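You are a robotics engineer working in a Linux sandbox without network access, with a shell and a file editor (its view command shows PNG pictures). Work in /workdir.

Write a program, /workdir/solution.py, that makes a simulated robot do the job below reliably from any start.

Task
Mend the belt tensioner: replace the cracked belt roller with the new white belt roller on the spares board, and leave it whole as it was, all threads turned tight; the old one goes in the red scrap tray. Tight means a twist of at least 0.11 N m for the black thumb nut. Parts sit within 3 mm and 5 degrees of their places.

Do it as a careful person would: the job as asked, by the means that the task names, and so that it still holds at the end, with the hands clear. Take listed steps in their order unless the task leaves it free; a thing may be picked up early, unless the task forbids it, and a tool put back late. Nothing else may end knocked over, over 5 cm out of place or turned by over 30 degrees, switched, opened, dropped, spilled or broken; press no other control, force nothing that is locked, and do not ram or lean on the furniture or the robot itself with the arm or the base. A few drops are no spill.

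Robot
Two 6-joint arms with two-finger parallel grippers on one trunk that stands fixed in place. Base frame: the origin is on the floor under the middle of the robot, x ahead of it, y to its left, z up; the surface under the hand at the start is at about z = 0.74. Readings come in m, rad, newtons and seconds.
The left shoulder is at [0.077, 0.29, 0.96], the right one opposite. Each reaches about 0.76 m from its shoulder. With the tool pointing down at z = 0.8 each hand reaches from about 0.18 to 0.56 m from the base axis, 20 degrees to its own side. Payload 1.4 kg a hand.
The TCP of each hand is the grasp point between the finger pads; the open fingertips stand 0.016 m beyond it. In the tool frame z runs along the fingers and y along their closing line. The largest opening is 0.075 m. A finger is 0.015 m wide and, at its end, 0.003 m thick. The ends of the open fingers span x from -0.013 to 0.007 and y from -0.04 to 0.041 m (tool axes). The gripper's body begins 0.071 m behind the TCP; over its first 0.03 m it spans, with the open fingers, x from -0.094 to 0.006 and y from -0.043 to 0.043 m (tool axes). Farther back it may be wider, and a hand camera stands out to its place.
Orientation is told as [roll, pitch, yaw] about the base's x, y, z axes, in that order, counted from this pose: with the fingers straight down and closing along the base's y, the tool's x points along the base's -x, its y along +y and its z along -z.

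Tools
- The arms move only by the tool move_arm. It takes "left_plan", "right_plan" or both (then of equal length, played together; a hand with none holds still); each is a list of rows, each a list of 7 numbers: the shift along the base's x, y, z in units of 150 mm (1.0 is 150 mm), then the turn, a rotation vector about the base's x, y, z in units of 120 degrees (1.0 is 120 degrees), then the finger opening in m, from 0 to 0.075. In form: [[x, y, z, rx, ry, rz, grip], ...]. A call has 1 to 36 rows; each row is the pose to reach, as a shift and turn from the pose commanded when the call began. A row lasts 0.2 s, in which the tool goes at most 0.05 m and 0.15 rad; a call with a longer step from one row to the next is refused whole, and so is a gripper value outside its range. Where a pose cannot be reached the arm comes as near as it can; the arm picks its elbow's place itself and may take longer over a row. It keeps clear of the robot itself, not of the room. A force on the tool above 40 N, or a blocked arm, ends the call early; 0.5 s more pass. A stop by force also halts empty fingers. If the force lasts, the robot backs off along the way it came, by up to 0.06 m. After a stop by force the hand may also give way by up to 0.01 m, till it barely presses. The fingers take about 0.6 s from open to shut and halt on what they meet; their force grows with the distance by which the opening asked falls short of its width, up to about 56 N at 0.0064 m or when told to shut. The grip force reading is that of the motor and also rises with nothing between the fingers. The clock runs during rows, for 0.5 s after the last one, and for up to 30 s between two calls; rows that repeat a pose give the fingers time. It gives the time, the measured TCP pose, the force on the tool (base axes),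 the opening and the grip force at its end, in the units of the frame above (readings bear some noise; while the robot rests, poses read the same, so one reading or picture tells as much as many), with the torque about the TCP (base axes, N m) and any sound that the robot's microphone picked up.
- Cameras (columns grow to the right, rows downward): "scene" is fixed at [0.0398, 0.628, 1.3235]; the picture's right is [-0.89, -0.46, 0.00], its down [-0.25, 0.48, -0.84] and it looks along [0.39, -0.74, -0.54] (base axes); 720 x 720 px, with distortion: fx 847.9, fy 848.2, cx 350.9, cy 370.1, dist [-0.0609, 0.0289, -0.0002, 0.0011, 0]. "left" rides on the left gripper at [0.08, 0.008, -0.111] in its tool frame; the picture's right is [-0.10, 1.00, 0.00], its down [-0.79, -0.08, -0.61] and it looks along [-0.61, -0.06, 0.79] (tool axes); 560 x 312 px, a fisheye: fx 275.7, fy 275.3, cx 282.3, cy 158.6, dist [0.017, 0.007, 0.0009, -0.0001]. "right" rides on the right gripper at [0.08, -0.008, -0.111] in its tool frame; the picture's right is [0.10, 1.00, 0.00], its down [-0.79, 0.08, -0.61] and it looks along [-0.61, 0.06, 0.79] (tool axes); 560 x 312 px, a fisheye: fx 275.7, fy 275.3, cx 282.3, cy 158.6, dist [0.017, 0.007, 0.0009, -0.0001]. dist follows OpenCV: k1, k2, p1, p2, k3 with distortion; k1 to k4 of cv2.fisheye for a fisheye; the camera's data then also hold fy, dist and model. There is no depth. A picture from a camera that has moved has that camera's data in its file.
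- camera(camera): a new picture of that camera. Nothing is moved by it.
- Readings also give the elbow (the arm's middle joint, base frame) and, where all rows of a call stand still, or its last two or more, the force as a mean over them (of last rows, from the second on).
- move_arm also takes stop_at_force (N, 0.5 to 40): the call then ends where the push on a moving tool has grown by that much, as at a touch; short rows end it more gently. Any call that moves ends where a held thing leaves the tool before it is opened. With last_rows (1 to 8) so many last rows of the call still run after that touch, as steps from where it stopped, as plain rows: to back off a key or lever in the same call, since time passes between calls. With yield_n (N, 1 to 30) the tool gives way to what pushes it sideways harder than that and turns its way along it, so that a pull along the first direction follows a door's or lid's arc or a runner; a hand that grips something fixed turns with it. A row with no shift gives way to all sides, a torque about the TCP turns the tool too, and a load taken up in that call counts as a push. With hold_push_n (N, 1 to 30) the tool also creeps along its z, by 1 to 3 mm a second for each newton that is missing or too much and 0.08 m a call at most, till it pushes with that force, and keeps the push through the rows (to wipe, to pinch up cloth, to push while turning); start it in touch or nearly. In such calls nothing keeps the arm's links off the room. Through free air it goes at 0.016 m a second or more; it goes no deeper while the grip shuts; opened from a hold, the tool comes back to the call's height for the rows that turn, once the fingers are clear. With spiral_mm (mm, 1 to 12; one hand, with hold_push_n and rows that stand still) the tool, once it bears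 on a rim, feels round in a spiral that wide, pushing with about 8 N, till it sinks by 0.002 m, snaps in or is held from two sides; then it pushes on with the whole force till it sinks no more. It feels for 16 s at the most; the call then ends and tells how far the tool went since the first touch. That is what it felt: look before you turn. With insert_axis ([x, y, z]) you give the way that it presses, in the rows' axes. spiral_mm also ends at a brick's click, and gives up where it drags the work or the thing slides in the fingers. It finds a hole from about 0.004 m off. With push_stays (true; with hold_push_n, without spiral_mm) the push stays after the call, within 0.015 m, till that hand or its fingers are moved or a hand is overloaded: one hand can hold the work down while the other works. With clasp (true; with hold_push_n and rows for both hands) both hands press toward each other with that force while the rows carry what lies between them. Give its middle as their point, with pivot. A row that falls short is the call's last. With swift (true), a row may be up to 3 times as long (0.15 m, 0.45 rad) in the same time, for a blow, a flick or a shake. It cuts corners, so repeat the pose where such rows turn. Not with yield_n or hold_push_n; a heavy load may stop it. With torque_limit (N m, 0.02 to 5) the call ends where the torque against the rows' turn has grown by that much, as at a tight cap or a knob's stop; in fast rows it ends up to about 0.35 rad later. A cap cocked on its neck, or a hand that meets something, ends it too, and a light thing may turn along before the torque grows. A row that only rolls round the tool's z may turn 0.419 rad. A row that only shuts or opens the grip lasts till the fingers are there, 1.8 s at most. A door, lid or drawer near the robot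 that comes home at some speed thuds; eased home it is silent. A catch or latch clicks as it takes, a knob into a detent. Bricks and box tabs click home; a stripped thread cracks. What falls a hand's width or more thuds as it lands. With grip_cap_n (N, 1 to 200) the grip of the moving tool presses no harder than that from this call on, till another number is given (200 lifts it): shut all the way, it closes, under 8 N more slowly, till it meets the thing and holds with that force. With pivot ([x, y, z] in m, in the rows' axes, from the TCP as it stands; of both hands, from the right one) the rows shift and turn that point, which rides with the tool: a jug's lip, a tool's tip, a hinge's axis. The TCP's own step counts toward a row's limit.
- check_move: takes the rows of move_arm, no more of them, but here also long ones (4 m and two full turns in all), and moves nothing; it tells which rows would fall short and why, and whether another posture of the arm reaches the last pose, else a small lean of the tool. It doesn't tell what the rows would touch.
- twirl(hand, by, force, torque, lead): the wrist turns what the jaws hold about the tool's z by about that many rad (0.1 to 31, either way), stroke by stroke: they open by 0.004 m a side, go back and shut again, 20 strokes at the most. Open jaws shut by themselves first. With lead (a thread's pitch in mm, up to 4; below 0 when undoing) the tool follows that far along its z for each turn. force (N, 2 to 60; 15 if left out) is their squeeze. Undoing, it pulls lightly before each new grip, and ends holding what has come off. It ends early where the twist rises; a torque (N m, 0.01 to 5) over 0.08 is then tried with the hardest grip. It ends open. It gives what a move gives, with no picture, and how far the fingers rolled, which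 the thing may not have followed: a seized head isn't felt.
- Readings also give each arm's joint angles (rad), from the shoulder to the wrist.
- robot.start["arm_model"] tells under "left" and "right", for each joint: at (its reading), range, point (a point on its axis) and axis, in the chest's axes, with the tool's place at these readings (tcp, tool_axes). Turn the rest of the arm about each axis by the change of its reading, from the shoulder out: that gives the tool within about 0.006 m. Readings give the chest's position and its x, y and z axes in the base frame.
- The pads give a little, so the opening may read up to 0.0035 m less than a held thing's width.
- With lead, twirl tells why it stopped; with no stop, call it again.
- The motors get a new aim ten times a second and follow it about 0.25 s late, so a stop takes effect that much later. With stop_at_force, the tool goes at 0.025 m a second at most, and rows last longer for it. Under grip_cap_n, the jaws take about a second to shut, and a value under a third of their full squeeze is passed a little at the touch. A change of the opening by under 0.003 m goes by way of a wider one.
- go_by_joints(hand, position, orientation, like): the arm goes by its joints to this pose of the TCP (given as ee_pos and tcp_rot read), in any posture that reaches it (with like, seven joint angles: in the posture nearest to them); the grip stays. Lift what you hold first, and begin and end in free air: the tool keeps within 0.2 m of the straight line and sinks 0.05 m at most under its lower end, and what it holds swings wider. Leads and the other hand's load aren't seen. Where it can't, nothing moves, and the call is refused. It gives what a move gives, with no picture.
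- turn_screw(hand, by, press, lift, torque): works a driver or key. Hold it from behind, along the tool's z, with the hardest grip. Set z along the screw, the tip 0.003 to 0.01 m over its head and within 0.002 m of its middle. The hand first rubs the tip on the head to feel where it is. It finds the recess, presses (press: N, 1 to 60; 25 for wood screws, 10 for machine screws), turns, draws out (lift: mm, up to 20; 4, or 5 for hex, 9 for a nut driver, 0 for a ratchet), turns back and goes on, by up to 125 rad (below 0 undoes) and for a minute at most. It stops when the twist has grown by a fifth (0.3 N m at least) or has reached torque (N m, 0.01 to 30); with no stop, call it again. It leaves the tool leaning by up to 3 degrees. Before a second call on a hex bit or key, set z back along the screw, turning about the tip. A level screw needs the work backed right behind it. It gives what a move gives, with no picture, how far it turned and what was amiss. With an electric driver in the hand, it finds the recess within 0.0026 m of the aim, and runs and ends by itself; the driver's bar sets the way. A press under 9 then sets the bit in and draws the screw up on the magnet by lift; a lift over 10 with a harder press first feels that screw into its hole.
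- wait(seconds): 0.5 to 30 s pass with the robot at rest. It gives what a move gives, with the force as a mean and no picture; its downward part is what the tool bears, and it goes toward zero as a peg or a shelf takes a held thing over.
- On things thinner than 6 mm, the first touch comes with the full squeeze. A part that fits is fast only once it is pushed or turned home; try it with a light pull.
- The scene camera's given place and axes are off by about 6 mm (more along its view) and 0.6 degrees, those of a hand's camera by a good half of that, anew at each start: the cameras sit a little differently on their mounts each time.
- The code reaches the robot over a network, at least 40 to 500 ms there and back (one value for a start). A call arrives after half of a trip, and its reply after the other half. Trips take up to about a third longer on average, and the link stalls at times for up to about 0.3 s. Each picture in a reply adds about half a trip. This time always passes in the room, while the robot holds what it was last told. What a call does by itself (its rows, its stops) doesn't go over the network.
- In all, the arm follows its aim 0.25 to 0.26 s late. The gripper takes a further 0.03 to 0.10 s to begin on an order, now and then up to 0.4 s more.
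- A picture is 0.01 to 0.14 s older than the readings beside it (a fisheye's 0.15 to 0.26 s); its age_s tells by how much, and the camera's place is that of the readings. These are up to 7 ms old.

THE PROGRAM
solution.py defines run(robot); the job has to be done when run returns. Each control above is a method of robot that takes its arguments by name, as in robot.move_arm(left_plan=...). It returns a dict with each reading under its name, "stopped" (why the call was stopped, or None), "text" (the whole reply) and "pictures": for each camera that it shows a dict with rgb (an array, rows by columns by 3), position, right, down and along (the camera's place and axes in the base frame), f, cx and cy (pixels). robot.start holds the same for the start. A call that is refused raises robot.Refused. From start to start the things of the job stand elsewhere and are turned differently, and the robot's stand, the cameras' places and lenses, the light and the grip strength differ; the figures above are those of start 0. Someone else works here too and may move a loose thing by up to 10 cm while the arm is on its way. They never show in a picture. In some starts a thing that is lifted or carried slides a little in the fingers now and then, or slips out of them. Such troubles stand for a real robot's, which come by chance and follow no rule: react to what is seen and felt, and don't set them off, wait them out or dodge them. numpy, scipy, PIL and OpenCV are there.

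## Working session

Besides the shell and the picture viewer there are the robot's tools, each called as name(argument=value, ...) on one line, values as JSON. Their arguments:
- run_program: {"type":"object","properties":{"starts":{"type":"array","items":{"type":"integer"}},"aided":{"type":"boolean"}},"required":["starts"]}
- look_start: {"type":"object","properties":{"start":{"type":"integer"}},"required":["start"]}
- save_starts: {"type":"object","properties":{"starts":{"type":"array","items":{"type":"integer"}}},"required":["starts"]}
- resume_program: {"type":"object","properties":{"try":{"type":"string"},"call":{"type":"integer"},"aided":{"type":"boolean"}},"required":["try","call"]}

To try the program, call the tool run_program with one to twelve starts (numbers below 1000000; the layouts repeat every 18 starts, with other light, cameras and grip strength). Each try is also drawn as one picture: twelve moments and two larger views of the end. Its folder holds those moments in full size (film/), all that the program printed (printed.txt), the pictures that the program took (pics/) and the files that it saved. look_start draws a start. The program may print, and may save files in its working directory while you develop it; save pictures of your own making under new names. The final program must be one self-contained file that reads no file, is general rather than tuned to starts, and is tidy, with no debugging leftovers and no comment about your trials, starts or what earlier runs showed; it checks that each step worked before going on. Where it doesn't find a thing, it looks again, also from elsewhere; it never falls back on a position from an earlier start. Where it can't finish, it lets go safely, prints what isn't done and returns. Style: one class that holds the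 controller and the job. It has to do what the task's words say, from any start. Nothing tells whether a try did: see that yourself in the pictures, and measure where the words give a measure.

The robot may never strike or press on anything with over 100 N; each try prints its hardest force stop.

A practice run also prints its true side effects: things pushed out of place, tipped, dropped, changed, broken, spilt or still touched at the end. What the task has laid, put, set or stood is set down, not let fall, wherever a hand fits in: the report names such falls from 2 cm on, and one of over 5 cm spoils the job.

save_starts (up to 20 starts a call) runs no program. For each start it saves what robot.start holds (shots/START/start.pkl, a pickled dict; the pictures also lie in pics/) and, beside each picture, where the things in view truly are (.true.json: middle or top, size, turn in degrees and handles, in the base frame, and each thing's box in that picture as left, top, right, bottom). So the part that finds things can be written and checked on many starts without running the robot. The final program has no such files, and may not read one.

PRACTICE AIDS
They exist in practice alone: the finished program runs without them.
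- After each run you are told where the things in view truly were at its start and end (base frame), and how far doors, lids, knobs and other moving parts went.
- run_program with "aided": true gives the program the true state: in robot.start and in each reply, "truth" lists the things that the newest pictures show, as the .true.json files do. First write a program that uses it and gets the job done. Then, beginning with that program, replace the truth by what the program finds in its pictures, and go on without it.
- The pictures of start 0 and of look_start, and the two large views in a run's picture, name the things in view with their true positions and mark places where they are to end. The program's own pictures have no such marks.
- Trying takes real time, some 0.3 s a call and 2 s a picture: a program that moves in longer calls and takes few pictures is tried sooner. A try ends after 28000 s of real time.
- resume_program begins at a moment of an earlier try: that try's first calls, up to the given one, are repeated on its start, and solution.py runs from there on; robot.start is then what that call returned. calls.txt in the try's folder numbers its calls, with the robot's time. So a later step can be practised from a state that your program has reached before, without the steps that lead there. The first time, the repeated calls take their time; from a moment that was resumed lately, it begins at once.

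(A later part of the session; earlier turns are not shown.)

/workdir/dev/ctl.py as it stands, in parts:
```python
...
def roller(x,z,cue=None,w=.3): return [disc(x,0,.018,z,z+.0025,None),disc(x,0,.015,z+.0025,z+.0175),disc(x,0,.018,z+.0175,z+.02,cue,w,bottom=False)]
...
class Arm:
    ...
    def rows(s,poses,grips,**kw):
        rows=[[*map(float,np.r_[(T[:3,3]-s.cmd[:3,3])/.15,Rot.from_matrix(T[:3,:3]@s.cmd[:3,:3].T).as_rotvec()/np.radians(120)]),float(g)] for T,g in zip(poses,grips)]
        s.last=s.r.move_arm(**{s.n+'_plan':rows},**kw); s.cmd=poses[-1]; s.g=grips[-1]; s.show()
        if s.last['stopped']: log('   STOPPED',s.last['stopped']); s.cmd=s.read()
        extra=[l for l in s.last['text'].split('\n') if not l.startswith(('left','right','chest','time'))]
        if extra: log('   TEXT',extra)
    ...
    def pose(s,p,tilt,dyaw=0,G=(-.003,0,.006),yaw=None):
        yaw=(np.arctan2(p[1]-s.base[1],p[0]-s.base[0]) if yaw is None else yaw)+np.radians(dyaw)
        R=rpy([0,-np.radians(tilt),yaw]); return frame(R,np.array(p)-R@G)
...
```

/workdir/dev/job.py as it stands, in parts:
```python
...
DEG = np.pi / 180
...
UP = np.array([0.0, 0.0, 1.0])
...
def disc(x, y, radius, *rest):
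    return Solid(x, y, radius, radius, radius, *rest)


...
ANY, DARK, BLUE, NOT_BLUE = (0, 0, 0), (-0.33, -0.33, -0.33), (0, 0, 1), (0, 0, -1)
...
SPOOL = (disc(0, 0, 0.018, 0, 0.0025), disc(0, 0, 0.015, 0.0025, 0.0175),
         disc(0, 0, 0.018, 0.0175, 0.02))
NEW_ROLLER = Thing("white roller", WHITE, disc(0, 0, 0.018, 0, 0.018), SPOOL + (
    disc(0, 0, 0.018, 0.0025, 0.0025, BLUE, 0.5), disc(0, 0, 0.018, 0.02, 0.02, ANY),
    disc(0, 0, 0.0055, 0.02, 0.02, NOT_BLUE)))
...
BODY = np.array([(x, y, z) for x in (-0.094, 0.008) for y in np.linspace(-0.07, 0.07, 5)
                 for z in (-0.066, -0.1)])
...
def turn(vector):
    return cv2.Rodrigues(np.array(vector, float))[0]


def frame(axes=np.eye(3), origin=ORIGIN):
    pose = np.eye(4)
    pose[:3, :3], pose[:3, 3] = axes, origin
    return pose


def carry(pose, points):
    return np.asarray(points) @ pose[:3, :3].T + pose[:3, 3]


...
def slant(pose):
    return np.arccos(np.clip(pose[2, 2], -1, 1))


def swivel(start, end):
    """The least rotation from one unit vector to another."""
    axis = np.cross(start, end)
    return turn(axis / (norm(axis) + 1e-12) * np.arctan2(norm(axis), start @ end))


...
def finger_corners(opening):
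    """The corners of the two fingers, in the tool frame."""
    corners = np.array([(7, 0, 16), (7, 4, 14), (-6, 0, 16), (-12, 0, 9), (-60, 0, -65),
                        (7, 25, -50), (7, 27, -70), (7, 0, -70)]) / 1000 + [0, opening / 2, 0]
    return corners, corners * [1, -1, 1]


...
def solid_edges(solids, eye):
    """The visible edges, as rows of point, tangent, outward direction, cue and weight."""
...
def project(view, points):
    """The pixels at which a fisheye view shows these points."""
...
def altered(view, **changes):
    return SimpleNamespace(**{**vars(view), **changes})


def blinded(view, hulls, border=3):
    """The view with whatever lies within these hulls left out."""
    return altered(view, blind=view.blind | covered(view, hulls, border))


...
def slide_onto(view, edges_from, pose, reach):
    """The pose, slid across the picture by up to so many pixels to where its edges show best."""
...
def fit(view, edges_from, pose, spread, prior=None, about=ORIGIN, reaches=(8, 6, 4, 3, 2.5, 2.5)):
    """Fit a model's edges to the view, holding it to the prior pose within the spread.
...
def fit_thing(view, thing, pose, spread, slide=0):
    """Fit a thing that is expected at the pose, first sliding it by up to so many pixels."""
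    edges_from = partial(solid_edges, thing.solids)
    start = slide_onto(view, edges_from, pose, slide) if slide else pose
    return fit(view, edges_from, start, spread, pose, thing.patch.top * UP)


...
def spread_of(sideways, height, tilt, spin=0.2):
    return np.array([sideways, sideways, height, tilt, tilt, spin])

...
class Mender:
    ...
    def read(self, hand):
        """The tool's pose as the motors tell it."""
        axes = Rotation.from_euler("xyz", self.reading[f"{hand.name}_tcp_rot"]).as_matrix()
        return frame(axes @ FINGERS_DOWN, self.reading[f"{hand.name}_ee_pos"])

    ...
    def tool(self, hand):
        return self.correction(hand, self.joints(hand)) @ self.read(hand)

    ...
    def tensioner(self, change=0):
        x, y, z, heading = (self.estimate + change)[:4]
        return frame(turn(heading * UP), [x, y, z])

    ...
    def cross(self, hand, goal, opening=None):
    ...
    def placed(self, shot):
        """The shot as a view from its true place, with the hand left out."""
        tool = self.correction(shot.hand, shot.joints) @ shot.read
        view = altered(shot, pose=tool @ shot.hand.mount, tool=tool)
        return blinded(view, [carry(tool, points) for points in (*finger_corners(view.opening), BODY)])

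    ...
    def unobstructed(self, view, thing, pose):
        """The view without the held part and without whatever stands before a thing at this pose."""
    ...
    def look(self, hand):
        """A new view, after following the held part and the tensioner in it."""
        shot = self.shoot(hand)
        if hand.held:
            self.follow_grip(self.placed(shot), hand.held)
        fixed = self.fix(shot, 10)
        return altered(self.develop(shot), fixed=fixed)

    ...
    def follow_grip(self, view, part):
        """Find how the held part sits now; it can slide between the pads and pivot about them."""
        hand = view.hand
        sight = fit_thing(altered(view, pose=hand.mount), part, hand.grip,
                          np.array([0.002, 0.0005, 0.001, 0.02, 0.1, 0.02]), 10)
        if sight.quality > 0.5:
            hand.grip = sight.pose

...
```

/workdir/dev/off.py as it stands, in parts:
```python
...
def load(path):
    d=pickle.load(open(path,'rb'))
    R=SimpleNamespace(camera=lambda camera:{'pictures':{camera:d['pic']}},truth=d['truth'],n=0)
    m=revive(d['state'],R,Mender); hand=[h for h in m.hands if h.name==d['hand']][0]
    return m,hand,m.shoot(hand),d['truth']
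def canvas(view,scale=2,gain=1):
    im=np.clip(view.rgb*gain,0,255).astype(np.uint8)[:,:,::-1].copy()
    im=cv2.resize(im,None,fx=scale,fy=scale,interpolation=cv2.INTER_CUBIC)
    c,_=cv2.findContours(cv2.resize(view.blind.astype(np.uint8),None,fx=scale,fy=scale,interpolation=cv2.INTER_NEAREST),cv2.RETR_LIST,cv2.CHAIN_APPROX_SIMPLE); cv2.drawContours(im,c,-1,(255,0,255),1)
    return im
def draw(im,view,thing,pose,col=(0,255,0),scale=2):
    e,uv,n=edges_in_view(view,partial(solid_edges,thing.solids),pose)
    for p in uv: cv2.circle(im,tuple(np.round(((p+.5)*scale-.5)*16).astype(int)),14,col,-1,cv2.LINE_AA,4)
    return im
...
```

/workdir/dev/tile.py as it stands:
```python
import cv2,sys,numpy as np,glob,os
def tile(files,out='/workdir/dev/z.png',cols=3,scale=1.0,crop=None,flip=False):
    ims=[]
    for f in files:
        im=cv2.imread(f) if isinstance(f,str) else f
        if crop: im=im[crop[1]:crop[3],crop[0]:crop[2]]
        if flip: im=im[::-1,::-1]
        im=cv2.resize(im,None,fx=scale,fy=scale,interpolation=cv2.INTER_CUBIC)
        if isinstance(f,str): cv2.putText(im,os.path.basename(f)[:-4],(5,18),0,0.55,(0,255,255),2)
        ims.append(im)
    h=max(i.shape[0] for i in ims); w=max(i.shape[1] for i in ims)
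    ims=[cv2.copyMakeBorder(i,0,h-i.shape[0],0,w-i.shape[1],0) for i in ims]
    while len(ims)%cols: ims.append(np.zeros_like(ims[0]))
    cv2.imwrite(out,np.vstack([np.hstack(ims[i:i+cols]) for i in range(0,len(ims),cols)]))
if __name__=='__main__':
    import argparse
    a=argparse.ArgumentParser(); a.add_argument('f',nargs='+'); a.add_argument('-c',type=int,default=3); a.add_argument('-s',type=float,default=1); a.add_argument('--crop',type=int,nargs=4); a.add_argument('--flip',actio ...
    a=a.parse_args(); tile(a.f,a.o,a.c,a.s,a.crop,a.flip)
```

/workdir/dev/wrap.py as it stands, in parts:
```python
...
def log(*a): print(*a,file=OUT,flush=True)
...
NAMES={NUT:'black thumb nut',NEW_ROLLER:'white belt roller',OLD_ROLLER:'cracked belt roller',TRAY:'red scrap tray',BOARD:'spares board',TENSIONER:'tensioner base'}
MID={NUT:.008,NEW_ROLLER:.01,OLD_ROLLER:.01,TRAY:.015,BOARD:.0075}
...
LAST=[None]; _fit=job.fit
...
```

```bash
cd /workdir; cp dev/job_v27.py solution.py; D=$(ls -d runs/*_start218608 | tail -1); echo $D; grep -n '>>>\|!!!\|END' $D/log.txt | cut -c1-130; L=$(grep -n 'slip_over_stud' $D/log.txt | head -1 | cut -d: -f1); sed -n "$((L-16)),$((L+34))p" $D/log.txt | sed -E 's/ +/ /g' | cut -c1-210
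```

```text
runs/028_start218608
2:   0      0 >>> survey 0
34:  28     70 >>> remove_nut
178: 134    369 >>> scrap_old_roller
217: 155    408 >>> fit_new_roller
228: 160    425   !!! Setback the white roller is not where it was
230: 160    425 >>> survey 1
259: 185    486 >>> fit_new_roller
365: 243    635 >>> start_nut
420: 272    699 >>> screw_nut_down
542: 367    963 >>> survey 2
572: 392   1035 END real 1357 cpu 89
 188 513 locate white roller q 1.00/68 z 0.5 err [-1.2 -2. 0.5] true rel post [159.7 -69.1 0. ] tilt 0/0
 189 519 . r 22 at [158.6 -72.7 52.6] lag [ 1.4 4.6 -3.8] F [1.2, 0.6, 2.9] Tz 0.02 w 56.0 0.1 
 190 519 fix False q 1.00/53 tool [0. 0. 0. 0. 0. 0.] base [0. 0. 0. 0.]
 190 519 locate white roller q 0.93/69 z 0.1 err [-1.9 -2.8 0.1] true rel post [159.7 -69.1 0. ] tilt 0/0
 191 522 . r 7 at [157. -71.5 34.9] lag [ 1.8 3.6 -3.7] F [-0.2, -1.4, 3.2] Tz 0.08 w 56.0 0.1 
 192 522 fix False q 1.00/31 tool [0. 0. 0. 0. 0. 0.] base [0. 0. 0. 0.]
 192 522 locate white roller q 0.94/71 z 0.2 err [-3.2 -1.8 0.2] true rel post [159.7 -69.1 0. ] tilt 0/0
 193 525 . r 7 at [157.7 -71.5 17. ] lag [ 0.3 3.5 -3.6] F [-0.2, 0.2, 3.0] Tz 0.03 w 56.0 0.1 
 194 525 fix False q 1.00/12 tool [0. 0. 0. 0. 0. 0.] base [0. 0. 0. 0.]
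 194 525 locate white roller q 0.92/70 z 0.5 err [-3.9 -2.8 0.5] true rel post [159.7 -69.1 0. ] tilt 0/0
 195 527 . r 1 {'grip_cap_n': 45} at [157.7 -71.4 16.7] lag [ 0.3 3.4 -3.3] F [-2.5, -1.1, 4.7] Tz 0.02 w 34.8 40.5 
 195 527 > lift right white roller
 196 529 . r 8 at [156.1 -71.9 30.8] lag [1.7 3.8 2.6] F [3.5, 1.6, -4.1] Tz 0.02 w 34.8 40.3 
 197 529 grip q 0.73/50 [-0.1 -0.1 -0.1 0.1 0.9 -0. ]
 197 529 fix False q 1.00/30 tool [0. 0. 0. 0. 0. 0.] base [0. 0. 0. 0.]
 197 529 held white roller est rel post [154.1 -73.6 14.4] err [-4.2 -2.8 2.4] true rel post [158.7 -70.1 12. ] tilt 1/0
 197 529 > slip_over_stud right 0.524 0.064
 198 533 . r 13 at [ -1.9 -3.2 121.4] lag [2.3 5.5 3.1] F [-1.6, -0.5, -2.5] Tz -0.12 w 34.7 39.9 
 199 533 grip q 0.65/50 [ 0.8 -0.1 0.2 0.2 -0.6 -0.1]
 199 533 fix True q 1.00/137 tool [-1. -0.8 -2.3 0. 0.1 -0. ] base [-0.1 -0.6 0.1 -0.1]
 199 533 held white roller est rel post [ -3.5 -6.4 102.2] err [-1.1 -3.4 1.2] true rel post [ -2.3 -3.1 101. ] tilt 0/1
 200 536 . r 7 at [ 0.3 4.4 114.7] lag [ 2.7 3.9 -1.7] F [-2.5, -1.4, 2.2] Tz -0.02 w 34.7 39.6 
 201 536 grip q 0.69/51 [-0. -0.1 -0. 0.3 -0.1 -0.1]
 201 536 fix True q 1.00/143 tool [ 1.7 -0.4 0. 0. -0.1 -0. ] base [-0.2 -0. 0. 0.1]
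 201 536 held white roller est rel post [ 1.7 1. 97.9] err [-1. -1.9 0.9] true rel post [ 2.7 2.9 97. ] tilt 0/1
 202 539 . r 7 at [ -0.2 3.4 100.7] lag [ 3.3 3.4 -2.5] F [-1.0, -0.6, 2.4] Tz -0.01 w 34.7 40.3 
 203 539 grip q 0.75/51 [ 0. 0.1 0. -0.1 -0.1 0. ]
 203 539 fix True q 1.00/153 tool [-0.1 -0.3 0.2 0. -0.1 -0. ] base [ 0. -0.1 -0.1 -0. ]
 203 539 held white roller est rel post [-0.8 0.3 84. ] err [-1.5 -2.6 1. ] true rel post [ 0.7 2.9 83. ] tilt 0/1
 204 541 . r 6 at [ 1.8 2.9 93.6] lag [ 2. 3.2 -3.2] F [-0.5, -0.7, 2.3] Tz 0.02 w 34.7 40.1 
 205 541 grip q 0.72/50 [-0.1 0. 0. -0.2 -0.6 0.1]
 205 541 fix True q 1.00/153 tool [-0.9 0.4 0.2 0. -0. 0. ] base [ 0.1 -0.3 -0.2 -0.1]
 205 541 held white roller est rel post [ 0.2 0.9 77. ] err [-1.4 -3.1 1. ] true rel post [ 1.7 3.9 76. ] tilt 1/1
 206 545 . r 10 {'hold_push_n': 4} at [ 0.1 2.6 80.8] lag [2.6 4.1 9.9] F [2.0, 0.5, 9.1] Tz 0.0 w 34.7 39.7 
 207 546 . r 6 {'stop_at_force': 0.5} at [-0.5 3.6 81.8] lag [0. 0. 0.] F [-5.8, -5.7, 0.7] Tz 0.03 w 34.7 39.9 stopped in row 3 (right hand): the force on the tool changed by as muc
 208 546 grip q 0.74/51 [-0. -0. 0. -0.1 0.3 0. ]
 208 546 fix True q 0.93/161 tool [ 0.9 -0.1 0.2 -0. 0. 0. ] base [-0.1 0. 0.2 -0. ]
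 208 546 held white roller est rel post [-0.2 0.8 64.9] err [-0.8 -2.2 0.9] true rel post [ 0.7 2.9 64. ] tilt 0/1
 209 564 . r 3 {'spiral_mm': 3, 'hold_push_n': 4} at [ 2.3 2.2 80.9] lag [-1.8 1.3 0.9] F [-0.2, -0.4, 7.9] Tz -0.1 w 34.7 39.8 the right tool went since the first touch: [0.0001, 0.0002, -0.0001]
 210 565 . r 6 {'stop_at_force': 0.5} at [ 2. 2.3 81.9] lag [0. 0. 0.] F [2.1, 2.1, 2.6] Tz 0.04 w 34.7 39.7 stopped in row 1 (right hand): the force on the tool changed by as muc
 211 565 grip q 0.70/50 [-0. 0. 0.1 -0.1 0.4 0. ]
 211 565 fix True q 0.92/161 tool [-0.9 0.2 -0. -0. 0. 0. ] base [ 0.1 -0.1 -0. -0. ]
 211 565 held white roller est rel post [ 0.2 -0.3 65. ] err [-0.4 -3.2 1. ] true rel post [ 0.7 2.9 64. ] tilt 1/1
 212 569 . r 11 at [ 1. 2.3 122.5] lag [-0.1 0.1 2.4] F [-0.8, -0.5, -3.6] Tz 0.01 w 34.7 39.7 
 213 569 grip q 0.74/51 [ 0. -0. 0. 0.2 0.5 -0.1]
 213 569 fix True q 1.00/137 tool [-0.9 -0.4 -0.7 -0. 0. -0. ] base [-0.1 -0.2 0.2 0. ]
 213 569 held white roller est rel post [ -0.7 -1. 104.6] err [-0.2 -2.8 1.6] true rel post [ -0.3 1.9 103. ] tilt 1/1
 214 571 . r 6 at [ 0. 1.1 112.7] lag [ 0.4 1.7 -0.2] F [1.2, 0.5, 2.0] Tz 0.02 w 34.7 40.1 
 215 571 grip q 0.65/51 [-0. -0.1 0. 0.3 0.1 -0.2]
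 215 571 fix True q 1.00/137 tool [ 0.3 0.5 0.6 0. -0. 0. ] base [-0. 0. 0. -0.]
 215 571 held white roller est rel post [-0. -1.3 96.3] err [-0.7 -3.1 0.3] true rel post [ 0.7 1.9 96. ] tilt 1/0
```

```bash
cd /workdir/dev; cat > t16.py <<'E'
"""Held-part error along and across the hand's heading, over logged runs."""
from off import *
import re
from multiprocessing import Pool
def cases(pattern,part='white roller'):
    out=[]
    for d in sorted(glob.glob(pattern)):
        if not os.path.exists(d+'/log.txt'): continue
        L=open(d+'/log.txt').read().split('\n'); ns=[]
        for l in L:
            if f'held {part} est rel post' in l and 'true rel post' in l:
                t=np.array(re.search(r'true rel post \[(.*?)\]',l).group(1).split(),float)
                if norm(t[:2])<10 and t[2]>73.5 and t[2]<110: ns.append(int(l.split()[0]))
        if ns: out.append((d,ns[:4]))
    return out
def true_pose(m,tr,part,pose):
    t=[t for t in tr if t['name']=='tensioner base'][0]; tb=frame(turn([0,0,t['yaw']*DEG]),[*t['centre'][:2],t['foot_top_z'][0]])
    p=carry(tb@inv(m.tensioner())@pose,MID[part]*UP); T=min([t for t in tr if t['name']==NAMES[part] and 'centre' in t],key=lambda t:norm(t['centre']-p))
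    return (p-T['centre'])*1e3
def one(c):
    d,ns=c; rows=[]
    for n in ns:
        m,h,shot,tr=load(f'{d}/v/{n:04d}.pkl')
        for _ in range(2): m.follow_grip(m.placed(shot),h.held)
        q=LAST[0].quality; v=m.look(h); e=true_pose(m,tr,h.held,v.tool@h.grip)
        f=v.pose[:3,2]*[1,1,0]; f/=norm(f); rows.append([e@f,e@np.cross(UP,f),e[2],q*10,(np.pi-slant(v.tool))/DEG])
    return d[-16:],h.name[0],np.mean(rows,0)
def table(part='white roller',verbose=True):
    C=cases('/workdir/runs/01[5-9]_*',part)+cases('/workdir/runs/02[0368]_*',part)
    R=Pool(2).map(one,C); A=np.array([r[2] for r in R]); o=np.argsort(A[:,0])
    if verbose:
        for i in [*o[:6],*o[-4:]]: print(*R[i])
    print(part,len(A),'mean',A.mean(0).round(2).tolist(),'sd',A.std(0).round(2).tolist(),'worst',np.abs(A[:,:3]).max(0).round(1).tolist()); return R
if __name__=='__main__':
    table(); table('thumb nut')
    ims=[]
    for n in (199,203,205):
        m,h,shot,tr=load(f'/workdir/runs/028_start218608/v/{n:04d}.pkl'); v=m.look(h)
        im=canvas(v,7,1.4); c=(project(v,carry(v.tool@h.grip,.01*UP))*7).astype(int); raw=im[c[1]-260:c[1]+260,c[0]-330:c[0]+330].copy()
        draw(im,v,h.held,v.tool@h.grip,(0,255,0),7); ims+=[raw,im[c[1]-260:c[1]+260,c[0]-330:c[0]+330]]
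    tile(ims[:2]+ims[4:],'/workdir/dev/z.png',2,1)
E
time python3 t16.py
```

```text
/runs/016_start2 r [-4.6 -0.2  3.5  7.4 20.9]
ns/019_start4810 r [-4.5 -0.6  2.5  7.4 30. ]
ns/023_start3008 r [-4.  -0.5  3.4  8.3 17.7]
/028_start218608 r [-2.9  0.6  1.   7.3 24.8]
ns/023_start3010 r [-2.4  0.2  1.6  7.5 30.1]
/020_start200002 r [-2.3 -0.2  1.4  7.7 31.1]
/020_start900016 r [ 1.   0.4 -0.9  7.5 20.1]
/runs/016_start6 r [ 1.1 -0.2 -0.8  7.6 26.9]
ns/023_start3006 r [ 1.4  0.2 -0.8  6.7 12.3]
/026_start564071 r [ 1.5 -0.   0.5  7.5 24.7]
white roller 54 mean [-0.76, -0.0, 0.34, 7.24, 16.6] sd [1.35, 0.48, 1.06, 0.6, 6.97] worst [4.6, 1.3, 3.5]
s/019_start18333 r [-1.4  0.1  1.3  9.7 16.9]
ns/020_start7001 r [-0.9  0.1  0.3  9.5  4.8]
ns/023_start3023 r [-0.6  0.1 -0.1  9.8  5.1]
ns/023_start3006 r [-0.6  0.7  0.1 10.   4.4]
ns/019_start1021 r [-0.6  0.4 -0.8 10.   8.7]
ns/023_start3022 l [-0.5  0.2  0.4  9.9  7.3]
/020_start200002 l [ 1.7 -0.4 -0.4  9.5 26.4]
/runs/016_start7 r [ 1.7 -0.3 -1.3  9.9  4.1]
/020_start600013 r [ 1.9  0.4 -1.8  9.9  7.9]
/026_start564071 l [ 2.5  0.5 -0.3  9.8 20.9]
thumb nut 56 mean [0.54, 0.18, -0.63, 9.75, 11.43] sd [0.8, 0.46, 0.62, 0.29, 7.83] worst [2.5, 1.2, 1.8]
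real	0m48.945s
user	1m24.903s
sys	0m5.739s
```

View /workdir/dev/z.png

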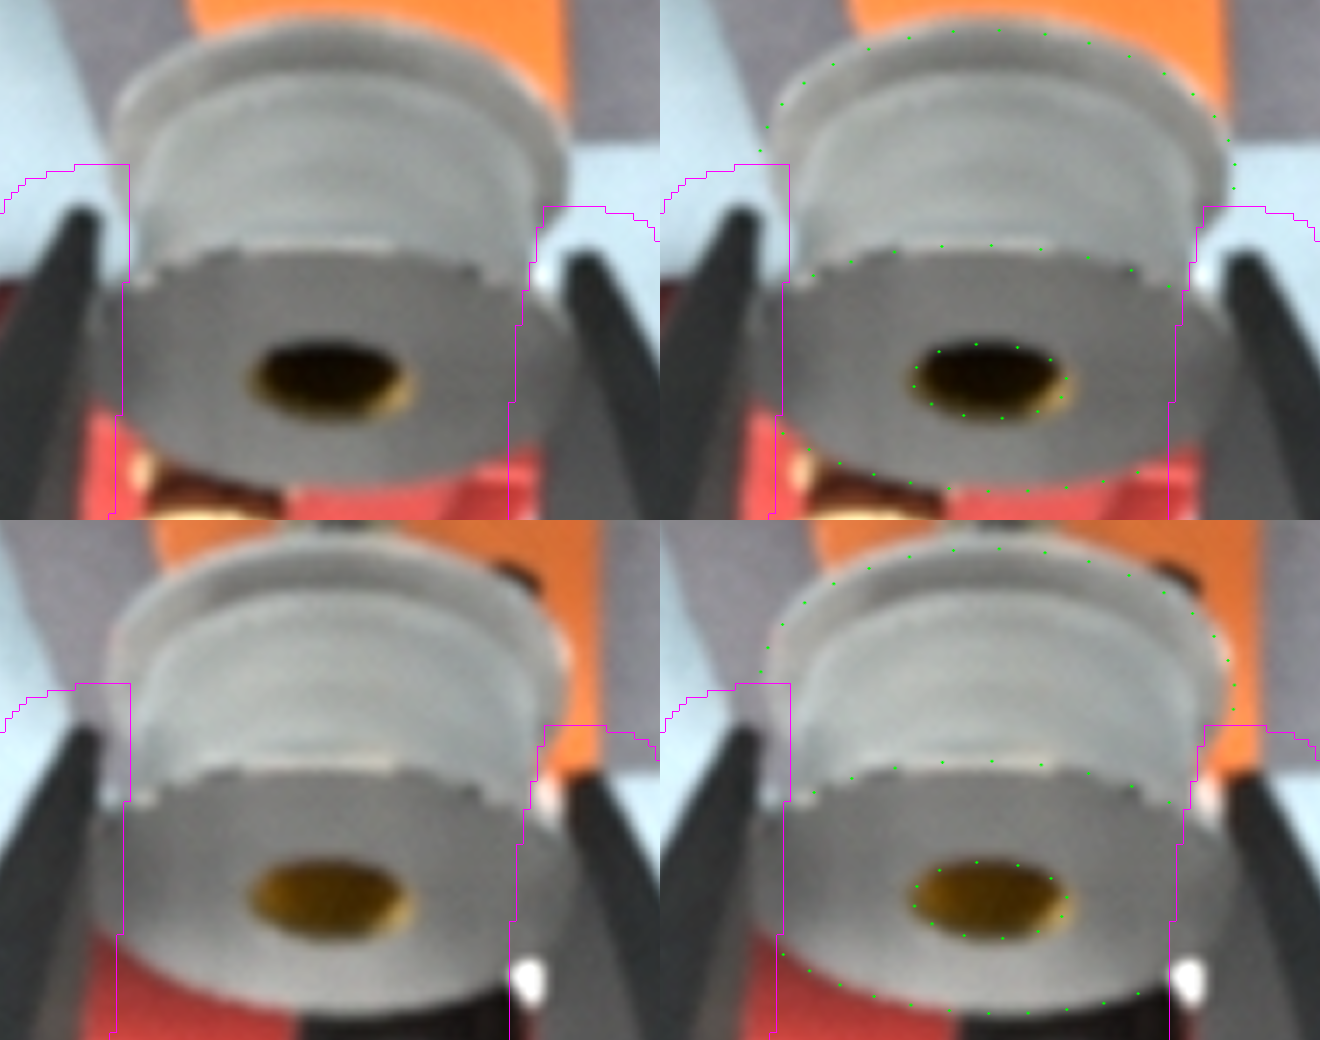

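```bash
cd /workdir/dev; cat > t17.py <<'E'
"""Cache of held and loose white-roller views with their true poses."""
from t16 import *
def truth_in_est(m,tr,part,pose):
    t=[t for t in tr if t['name']=='tensioner base'][0]; tb=frame(turn([0,0,t['yaw']*DEG]),[*t['centre'][:2],t['foot_top_z'][0]])
    A=m.tensioner()@inv(tb); T=[t for t in tr if t['name']==NAMES[part] and 'centre' in t]
    T=min(T,key=lambda t:norm(carry(A,t['centre'])-pose[:3,3])); return carry(A,T['centre']),T['tilt']
def grab(d):
    out=[]
    if not os.path.exists(d+'/log.txt'): return out
    held,loose=[],[]
    for l in open(d+'/log.txt'):
        if 'held white roller est rel post' in l and 'true rel post' in l:
            t=np.array(re.search(r'true rel post \[(.*?)\]',l).group(1).split(),float)
            if norm(t[:2])<10 and 63<t[2]<110: held.append(int(l.split()[0]))
        if 'locate white roller' in l and 'true rel post' in l: loose.append(int(l.split()[0]))
    for kind,ns in (('held',held[:5]),('loose',loose[-4:])):
        for n in ns:
            m,h,shot,tr=load(f'{d}/v/{n:04d}.pkl')
            if not any(t['name']=='tensioner base' for t in tr) or (kind=='loose' and NEW_ROLLER not in m.places): continue
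            g=h.grip; v=m.look(h)
            if not v.fixed: continue
            pose=v.tool@g if kind=='held' else m.places[NEW_ROLLER]
            c,tilt=truth_in_est(m,tr,NEW_ROLLER,pose)
            if norm(c-carry(pose,.01*UP))>.012: continue
            if kind=='loose': v=m.unobstructed(v,NEW_ROLLER,pose)
            out.append(dict(d=d[-16:],n=n,kind=kind,view=dict(rgb=v.rgb.astype(np.uint8),pose=v.pose,focal=v.focal,lens=v.lens,centre=v.centre,blind=np.packbits(v.blind),tool=v.tool,opening=v.opening),pose=pose,c=c,tilt=tilt))
    return out
if __name__=='__main__':
    R=sum(Pool(2).map(grab,sorted(glob.glob('/workdir/runs/01[5-9]_*')+glob.glob('/workdir/runs/02[0368]_*'))),[])
    pickle.dump(R,open('/tmp/roller.pkl','wb')); print(len(R),sum(r['kind']=='held' for r in R))
E
time python3 t17.py
cat > t18.py <<'E'
from off import *
from multiprocessing import Pool
R=pickle.load(open('/tmp/roller.pkl','rb'))
def view(r):
    v=SimpleNamespace(**r['view']); v.rgb=v.rgb.astype(np.float32); v.blind=np.unpackbits(v.blind).reshape(v.rgb.shape[:2])>0; return v
TOP=(disc(0,0,.018,.02,.02,ANY),disc(0,0,.0055,.02,.02,NOT_BLUE))
def M(*s): return NEW_ROLLER._replace(solids=tuple(s))
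MODELS={'now':NEW_ROLLER,
 'sil':M(disc(0,0,.018,0,.0025,ANY),*SPOOL[1:],*TOP),
 'sil+junction':M(disc(0,0,.018,0,.0025,ANY),*SPOOL[1:],disc(0,0,.015,.0025,.0025,ANY),*TOP),
 'sil+body':M(disc(0,0,.018,0,.0025,ANY),disc(0,0,.015,.0025,.0175,ANY),SPOOL[2],*TOP),
 'top only':M(*SPOOL,*TOP)}
def run1(a):
    r,th=R[a[0]],MODELS[a[1]]; v=view(r); pose=r['pose']
    if r['kind']=='held':
        w=altered(v,pose=inv(v.tool)@v.pose); g=inv(v.tool)@pose
        for k in range(3): s=fit_thing(w,th,g,np.array([.002,.0005,.001,.02,.1,.02]),10); g=s.pose
        pose=v.tool@g
    else:
        for k in range(2):
            s=fit_thing(v,th,pose,spread_of(.02,.005,.3)); pose=s.pose
            if slant(pose)<9*DEG: s=fit_thing(v,th,frame(swivel(pose[:3,2],UP)@pose[:3,:3],pose[:3,3]),spread_of(.01,.002,.002)); pose=s.pose
    e=(carry(pose,.01*UP)-r['c'])*1e3; f=v.pose[:3,2]*[1,1,0]; f/=norm(f)
    return [e@f,e@np.cross(UP,f),e[2],s.quality,slant(pose)/DEG-r['tilt']]
def report(names):
    with Pool(2) as P:
        for name in names:
            A=np.array(P.map(run1,[(i,name) for i in range(len(R))],20))
            for kind in ('held','loose'):
                B=A[[r['kind']==kind for r in R]]
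                print(f'{name:16s}{kind:6s}','along mean %.2f sd %.2f min %.1f max %.1f | across sd %.2f | z %.2f sd %.2f | q min %.2f med %.2f | tilt sd %.1f'%(B[:,0].mean(),B[:,0].std(),B[:,0].min(),B[:,0].max(),B[:,1].std(),B[:,2].mean(),B[:,2].std(),B[:,3].min(),np.median(B[:,3]),B[:,4].std()))
    return A
if __name__=='__main__': report(MODELS)
E
time python3 t18.py
```

```text
310 226
now             held   along mean -0.80 sd 1.46 min -5.4 max 2.6 | across sd 0.56 | z 0.38 sd 1.15 | q min 0.54 med 0.74 | tilt sd 0.9
now             loose  along mean -1.09 sd 2.62 min -11.2 max 6.1 | across sd 1.61 | z 0.07 sd 1.81 | q min 0.20 med 0.91 | tilt sd 0.1
sil             held   along mean 0.26 sd 1.34 min -4.7 max 3.5 | across sd 0.55 | z -0.29 sd 1.16 | q min 0.62 med 0.84 | tilt sd 0.9
sil             loose  along mean 2.26 sd 2.17 min -4.6 max 6.3 | across sd 1.29 | z -2.58 sd 2.09 | q min 0.45 med 0.80 | tilt sd 4.7
sil+junction    held   along mean 0.26 sd 1.34 min -4.7 max 3.5 | across sd 0.55 | z -0.29 sd 1.16 | q min 0.62 med 0.84 | tilt sd 0.9
sil+junction    loose  along mean 2.26 sd 2.17 min -4.6 max 6.3 | across sd 1.29 | z -2.58 sd 2.09 | q min 0.45 med 0.80 | tilt sd 4.7
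sil+body        held   along mean 0.63 sd 1.22 min -3.8 max 4.4 | across sd 0.52 | z -0.40 sd 1.18 | q min 0.54 med 0.85 | tilt sd 1.0
sil+body        loose  along mean 1.46 sd 2.11 min -5.8 max 5.5 | across sd 1.30 | z -2.03 sd 1.99 | q min 0.38 med 0.84 | tilt sd 4.7
top only        held   along mean -0.58 sd 1.43 min -5.3 max 2.6 | across sd 0.55 | z 0.24 sd 1.15 | q min 0.61 med 0.88 | tilt sd 0.9
top only        loose  along mean -0.66 sd 2.27 min -9.7 max 4.9 | across sd 1.58 | z -0.34 sd 2.05 | q min 0.17 med 0.90 | tilt sd 1.2
real	0m30.049s
user	0m52.394s
sys	0m1.698s

real	1m15.331s
user	2m18.441s
sys	0m7.426s
```

```bash
cd /workdir/dev; cat > t19.py <<'E'
from t18 import *
def circle(im,v,pose,r,z,col,S,n=40):
    a=np.linspace(0,2*np.pi,n,endpoint=False)
    for p in project(v,carry(pose,np.c_[r*np.cos(a),r*np.sin(a),0*a+z])): cv2.circle(im,tuple(np.round(((p+.5)*S-.5)*16).astype(int)),18,col,-1,cv2.LINE_AA,4)
def pic(r,pose=None,S=6,th=None):
    v=view(r); im=canvas(altered(v,blind=v.blind&False),S,1.35); T=frame(r['pose'][:3,:3],r['c']-.01*r['pose'][:3,2]) if pose is None else pose
    if th: draw(im,v,th,T,(0,255,0),S)
    else:
        for rr,z,col in ((.018,0,(0,0,255)),(.018,.0025,(0,255,0)),(.018,.02,(255,0,0))): circle(im,v,T,rr,z,col,S,28)
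    c=(project(v,r['c'])*S).astype(int)+300; im=cv2.copyMakeBorder(im,300,300,300,300,0)[c[1]-250:c[1]+250,c[0]-260:c[0]+260].copy()
    cv2.putText(im,f"{r['d'][-13:]} {r['n']}",(5,18),0,.55,(0,255,255),2); return im
if __name__=='__main__':
    A=report(['sil']); H=[i for i,r in enumerate(R) if r['kind']=='held']; L=[i for i,r in enumerate(R) if r['kind']=='loose']
    def distinct(I,k):
        out={}
        for i in I: out.setdefault(R[i]['d'],i)
        return list(out.values())[:k]
    I=distinct(sorted(H,key=lambda i:A[i,0]),3)+distinct(sorted(H,key=lambda i:-A[i,0]),1)+distinct(sorted(L,key=lambda i:-A[i,0]),2)
    print([A[i].round(1).tolist() for i in I]); tile([pic(R[i]) for i in I],'/workdir/dev/z.png',3,1)
E
python3 t19.py
```

```text
sil             held   along mean 0.26 sd 1.34 min -4.7 max 3.5 | across sd 0.55 | z -0.29 sd 1.16 | q min 0.62 med 0.84 | tilt sd 0.9
sil             loose  along mean 2.26 sd 2.17 min -4.6 max 6.3 | across sd 1.29 | z -2.58 sd 2.09 | q min 0.45 med 0.80 | tilt sd 4.7
[[-4.7, -0.3, 2.8, 0.6, -0.7], [-4.0, 0.2, 2.7, 0.7, -2.1], [-3.3, -0.2, 3.3, 0.7, 0.5], [3.5, 0.4, -0.3, 0.8, 0.1], [6.3, -0.5, -1.9, 0.7, 0.0], [6.2, 1.8, -2.0, 0.8, 0.0]]
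```

View /workdir/dev/z.png

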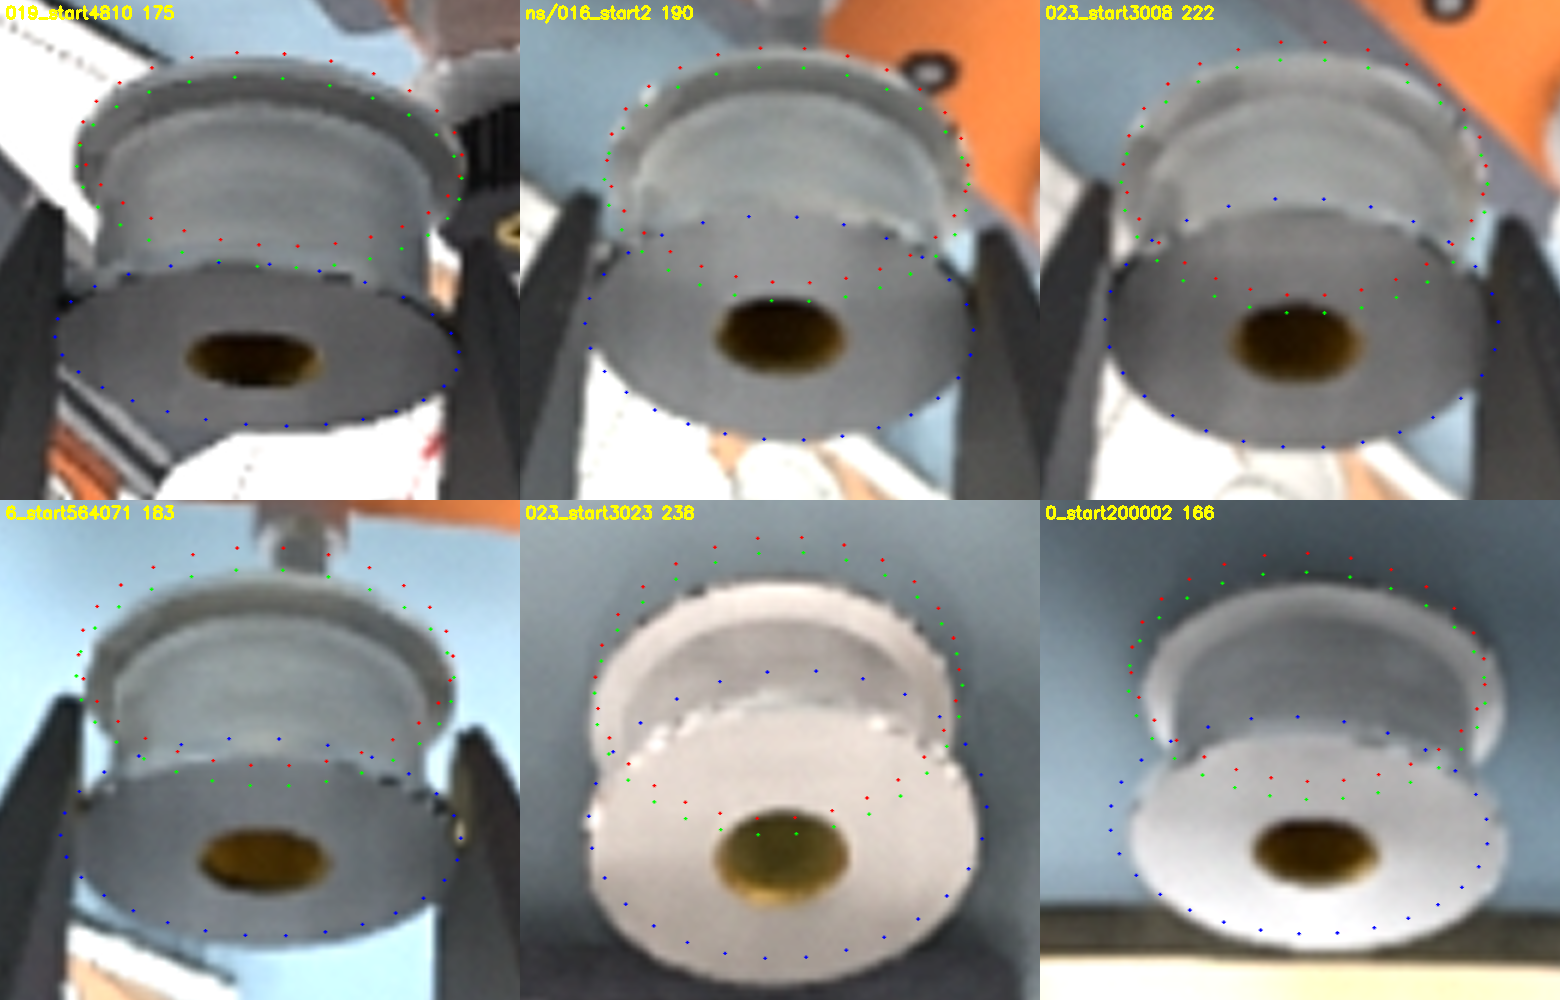

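```bash
cd /workdir/dev; cat > t20.py <<'E'
from t18 import *
H=[i for i,r in enumerate(R) if r['kind']=='held'][::2]
def mask(v,border):
    v.blind=np.zeros(v.rgb.shape[:2],bool)
    if border is None: return v
    return blinded(v,[carry(v.tool,p) for p in (*finger_corners(v.opening),BODY)],border)
def model(zb=0,r=.018,zt=.02,rt=.018,hole=1,body=0,topw=1,front=True):
    s=[disc(0,0,r,zb,.0025,ANY),disc(0,0,.015,.0025,.0175,ANY,body) if body else SPOOL[1]]
    s+=[disc(0,0,rt,.0175,zt),disc(0,0,rt,zt,zt,ANY,topw)] if front else [disc(0,0,rt,.0175,zt,ANY,topw,False)]
    return M(*s,disc(0,0,.0055,zt,zt,NOT_BLUE,hole))
def run2(a):
    i,o=a; o=dict(o); r=R[i]; v=mask(view(r),o.pop('border',3)); sp=o.pop('sp',.004); depths=o.pop('depths',(0,)); th=model(**o)
    w=altered(v,pose=inv(v.tool)@v.pose); g=inv(v.tool)@r['pose']; ray=carry(g,.01*UP)-w.pose[:3,3]; ray/=norm(ray)
    S=[]
    for d in depths:
        s=fit_thing(w,th,frame(origin=d*ray)@g,np.array([sp,.002,sp,.02,.1,.02]),10); s=fit_thing(w,th,s.pose,np.array([sp,.002,sp,.02,.1,.02])); S.append(s)
    s=max(S,key=lambda s:s.quality); pose=v.tool@s.pose
    e=(carry(pose,.01*UP)-r['c'])*1e3; f=v.pose[:3,2]*[1,1,0]; f/=norm(f)
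    return [e@f,e@np.cross(UP,f),e[2],s.quality,slant(pose)/DEG-r['tilt']]
def rep(opts):
    with Pool(2) as P:
        for o in opts:
            B=np.array(P.map(run2,[(i,o) for i in H],10))
            print(f'{str(o):75s}','along %.2f sd %.2f [%.1f %.1f] z %.2f sd %.2f q %.2f/%.2f'%(B[:,0].mean(),B[:,0].std(),B[:,0].min(),B[:,0].max(),B[:,2].mean(),B[:,2].std(),B[:,3].min(),np.median(B[:,3])),flush=True)
    return B
if __name__=='__main__':
    rep([dict(zb=0),dict(zb=.0005),dict(zb=.001),dict(zb=.0015),dict(zb=.001,border=0),dict(zb=.001,border=None),dict(zb=.001,front=False),dict(zb=.001,front=False,border=0),dict(zb=.001,body=1,border=0),dict(zb=.001,depths=(0,-.004,.004)),dict(zb=.001,front=False,border=None,body=1)])
E
time python3 t20.py
```

```text
{'zb': 0}                                                                   along 1.25 sd 1.44 [-1.0 7.7] z -0.95 sd 0.84 q 0.73/0.86
{'zb': 0.0005}                                                              along 0.29 sd 1.58 [-2.2 6.7] z -0.28 sd 0.93 q 0.73/0.86
{'zb': 0.001}                                                               along -0.64 sd 1.77 [-3.5 4.9] z 0.38 sd 1.09 q 0.68/0.87
{'zb': 0.0015}                                                              along -1.53 sd 1.93 [-5.0 3.3] z 1.02 sd 1.24 q 0.74/0.85
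{'zb': 0.001, 'border': 0}                                                  along -0.51 sd 1.68 [-3.4 4.8] z 0.25 sd 1.04 q 0.72/0.84
{'zb': 0.001, 'border': None}                                               along -0.27 sd 1.79 [-3.2 5.1] z 0.09 sd 1.07 q 0.56/0.76
{'zb': 0.001, 'front': False}                                               along -0.46 sd 1.57 [-3.4 3.8] z 0.21 sd 0.95 q 0.72/0.90
{'zb': 0.001, 'front': False, 'border': 0}                                  along -0.33 sd 1.54 [-3.3 3.9] z 0.09 sd 0.93 q 0.70/0.88
{'zb': 0.001, 'body': 1, 'border': 0}                                       along 0.43 sd 1.76 [-3.2 5.6] z -0.33 sd 1.00 q 0.62/0.77
{'zb': 0.001, 'depths': (0, -0.004, 0.004)}                                 along -0.61 sd 1.77 [-3.5 4.9] z 0.37 sd 1.08 q 0.71/0.87
{'zb': 0.001, 'front': False, 'border': None, 'body': 1}                    along 0.36 sd 1.53 [-3.0 4.9] z -0.35 sd 0.90 q 0.59/0.76
real	0m38.028s
user	1m8.233s
sys	0m3.325s
```

```bash
cd /workdir/dev; cat > t21.py <<'E'
from t18 import *
H=[i for i,r in enumerate(R) if r['kind']=='held'][::2]
TOPF=(disc(0,0,.018,.0175,.02,ANY,1,False),disc(0,0,.0055,.02,.02,NOT_BLUE))
def edges_of(zb,cut,sidew,top):
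    solids=(disc(0,0,.018,zb,.0025,ANY),SPOOL[1],*(TOPF if top==0 else (SPOOL[2],*TOP)))
    def f(eye):
        E=solid_edges(solids,eye); d=eye*[1,1,0]; d/=norm(d); c=E[:,6:9]@d; low=E[:,2]<.003
        E[low&(np.abs(c)<.5),12]=sidew
        E[low&(c>=.5),12]=cut
        return E
    return f
def run2(a):
    i,o=a; o=dict(o); r=R[i]; v=view(r); sp=o.pop('sp',(.004,.002,.004)); f=edges_of(**o)
    w=altered(v,pose=inv(v.tool)@v.pose); g=inv(v.tool)@r['pose']
    for k in range(2): s=job.fit(w,f,slide_onto(w,f,g,10),np.array([*sp,.02,.1,.02]),g,.018*UP); g=s.pose
    pose=v.tool@s.pose
    e=(carry(pose,.01*UP)-r['c'])*1e3; f=v.pose[:3,2]*[1,1,0]; f/=norm(f)
    return [e@f,e@np.cross(UP,f),e[2],s.quality,slant(pose)/DEG-r['tilt']]
def rep(opts):
    with Pool(2) as P:
        for o in opts:
            B=np.array(P.map(run2,[(i,o) for i in H],10))
            print(f'{str(list(o.values())):55s}','along %.2f sd %.2f [%.1f %.1f] z %.2f sd %.2f q %.2f/%.2f'%(B[:,0].mean(),B[:,0].std(),B[:,0].min(),B[:,0].max(),B[:,2].mean(),B[:,2].std(),B[:,3].min(),np.median(B[:,3])),flush=True)
T=(.002,.0005,.001)
rep([dict(zb=zb,cut=cut,sidew=sw,top=top,**k) for zb,cut,sw,top,k in [(.001,0.001,1,0,{}),(.001,0.001,3,0,{}),(.001,.001,3,1,{}),(.001,.1,3,0,{}),(.001,.1,3,1,{}),(.0005,.3,3,0,{}),(.0005,1,1,0,{}),(0,1,1,0,{}),(.0005,1,1,0,dict(sp=T)),(0,1,1,0,dict(sp=T)),(.0005,1,1,0,dict(sp=(.002,.002,.002)))]])
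E
python3 t21.py
cat > t22.py <<'E'
import glob,re,numpy as np
rows={'white roller':[],'thumb nut':[]}
for d in sorted(glob.glob('/workdir/runs/01[5-9]_*')+glob.glob('/workdir/runs/02[0368]_*')):
    try: L=open(d+'/log.txt').read().split('\n')
    except OSError: continue
    inside=False; pressed=None
    for l in L:
        if '> slip_over_stud' in l: inside=True
        elif ' > ' in l or '>>>' in l: inside=False
        if inside and 'hold_push_n' in l: pressed='S' if 'spiral' in l else 'P'
        m=re.search(r'held (.*) est rel post \[(.*?)\].*true rel post \[(.*?)\]',l)
        if m and inside and pressed:
            e,t=(np.array(m.group(k).split(),float) for k in (2,3)); rows[m.group(1)].append((pressed,t[2],e[2],np.hypot(*t[:2]))); pressed=None
for k,R in rows.items():
    print(k)
    for key in sorted({(r[0],round(r[1]) if r[1]>62 else 50) for r in R}):
        A=np.array([r[1:] for r in R if (r[0],round(r[1]) if r[1]>62 else 50)==key]); print('  ',key,len(A),'est z %.1f..%.1f'%(A[:,1].min(),A[:,1].max()),'off %.1f..%.1f'%(A[:,2].min(),A[:,2].max()))
E
python3 t22.py
```

```text
[0.001, 0.001, 1, 0]                                    along 0.13 sd 1.45 [-2.6 4.8] z -0.21 sd 0.98 q 0.67/0.92
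[0.001, 0.001, 3, 0]                                    along 0.71 sd 2.11 [-5.7 9.3] z -0.56 sd 1.35 q 0.62/0.92
[0.001, 0.001, 3, 1]                                    along 0.76 sd 1.96 [-5.4 7.8] z -0.57 sd 1.37 q 0.67/0.88
[0.001, 0.1, 3, 0]                                      along 0.50 sd 1.90 [-4.4 9.1] z -0.42 sd 1.12 q 0.53/0.92
[0.001, 0.1, 3, 1]                                      along 0.60 sd 1.81 [-2.6 8.3] z -0.44 sd 1.12 q 0.64/0.88
[0.0005, 0.3, 3, 0]                                     along 0.77 sd 1.60 [-2.1 6.1] z -0.63 sd 0.92 q 0.66/0.89
[0.0005, 1, 1, 0]                                       along 0.42 sd 1.39 [-2.1 4.6] z -0.40 sd 0.83 q 0.72/0.88
[0, 1, 1, 0]                                            along 1.31 sd 1.28 [-1.1 5.9] z -1.01 sd 0.82 q 0.74/0.90
[0.0005, 1, 1, 0, (0.002, 0.0005, 0.001)]               along -0.37 sd 1.27 [-3.9 2.9] z 0.10 sd 1.13 q 0.64/0.87
[0, 1, 1, 0, (0.002, 0.0005, 0.001)]                    along 0.05 sd 1.31 [-4.0 3.1] z -0.08 sd 1.23 q 0.60/0.85
[0.0005, 1, 1, 0, (0.002, 0.002, 0.002)]                along 0.00 sd 1.24 [-2.8 3.9] z -0.15 sd 0.95 q 0.72/0.88
white roller
   ('P', 50) 43 est z 50.2..63.5 off 0.2..1.5
   ('P', 63) 2 est z 64.1..64.9 off 0.6..2.2
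   ('P', 64) 16 est z 63.6..66.3 off 0.7..3.0
   ('P', 66) 1 est z 63.8..63.8 off 2.1..2.1
   ('P', 72) 1 est z 73.5..73.5 off 4.0..4.0
   ('P', 73) 4 est z 73.6..76.4 off 4.0..7.0
   ('P', 74) 1 est z 74.9..74.9 off 8.8..8.8
   ('S', 50) 13 est z 42.6..58.5 off 0.2..2.0
   ('S', 64) 15 est z 61.8..66.7 off 1.6..3.4
   ('S', 73) 2 est z 73.2..74.6 off 5.4..6.4
thumb nut
   ('P', 70) 46 est z 68.0..70.6 off 0.2..0.9
   ('P', 72) 1 est z 71.6..71.6 off 0.5..0.5
   ('P', 73) 4 est z 71.1..71.9 off 2.1..3.0
   ('P', 74) 1 est z 75.1..75.1 off 1.7..1.7
   ('P', 104) 3 est z 103.1..104.3 off 1.9..4.8
   ('P', 105) 6 est z 103.7..107.3 off 0.8..7.0
   ('P', 106) 4 est z 105.3..106.1 off 1.9..2.8
   ('P', 107) 8 est z 105.5..106.9 off 0.8..4.1
   ('P', 108) 6 est z 106.7..108.3 off 2.2..4.6
   ('P', 109) 5 est z 108.0..109.2 off 0.2..6.5
   ('P', 110) 5 est z 108.1..109.5 off 1.2..4.8
   ('P', 111) 4 est z 109.4..110.5 off 1.9..2.7
   ('P', 112) 1 est z 111.2..111.2 off 2.7..2.7
   ('S', 70) 3 est z 68.0..69.8 off 0.5..0.7
```

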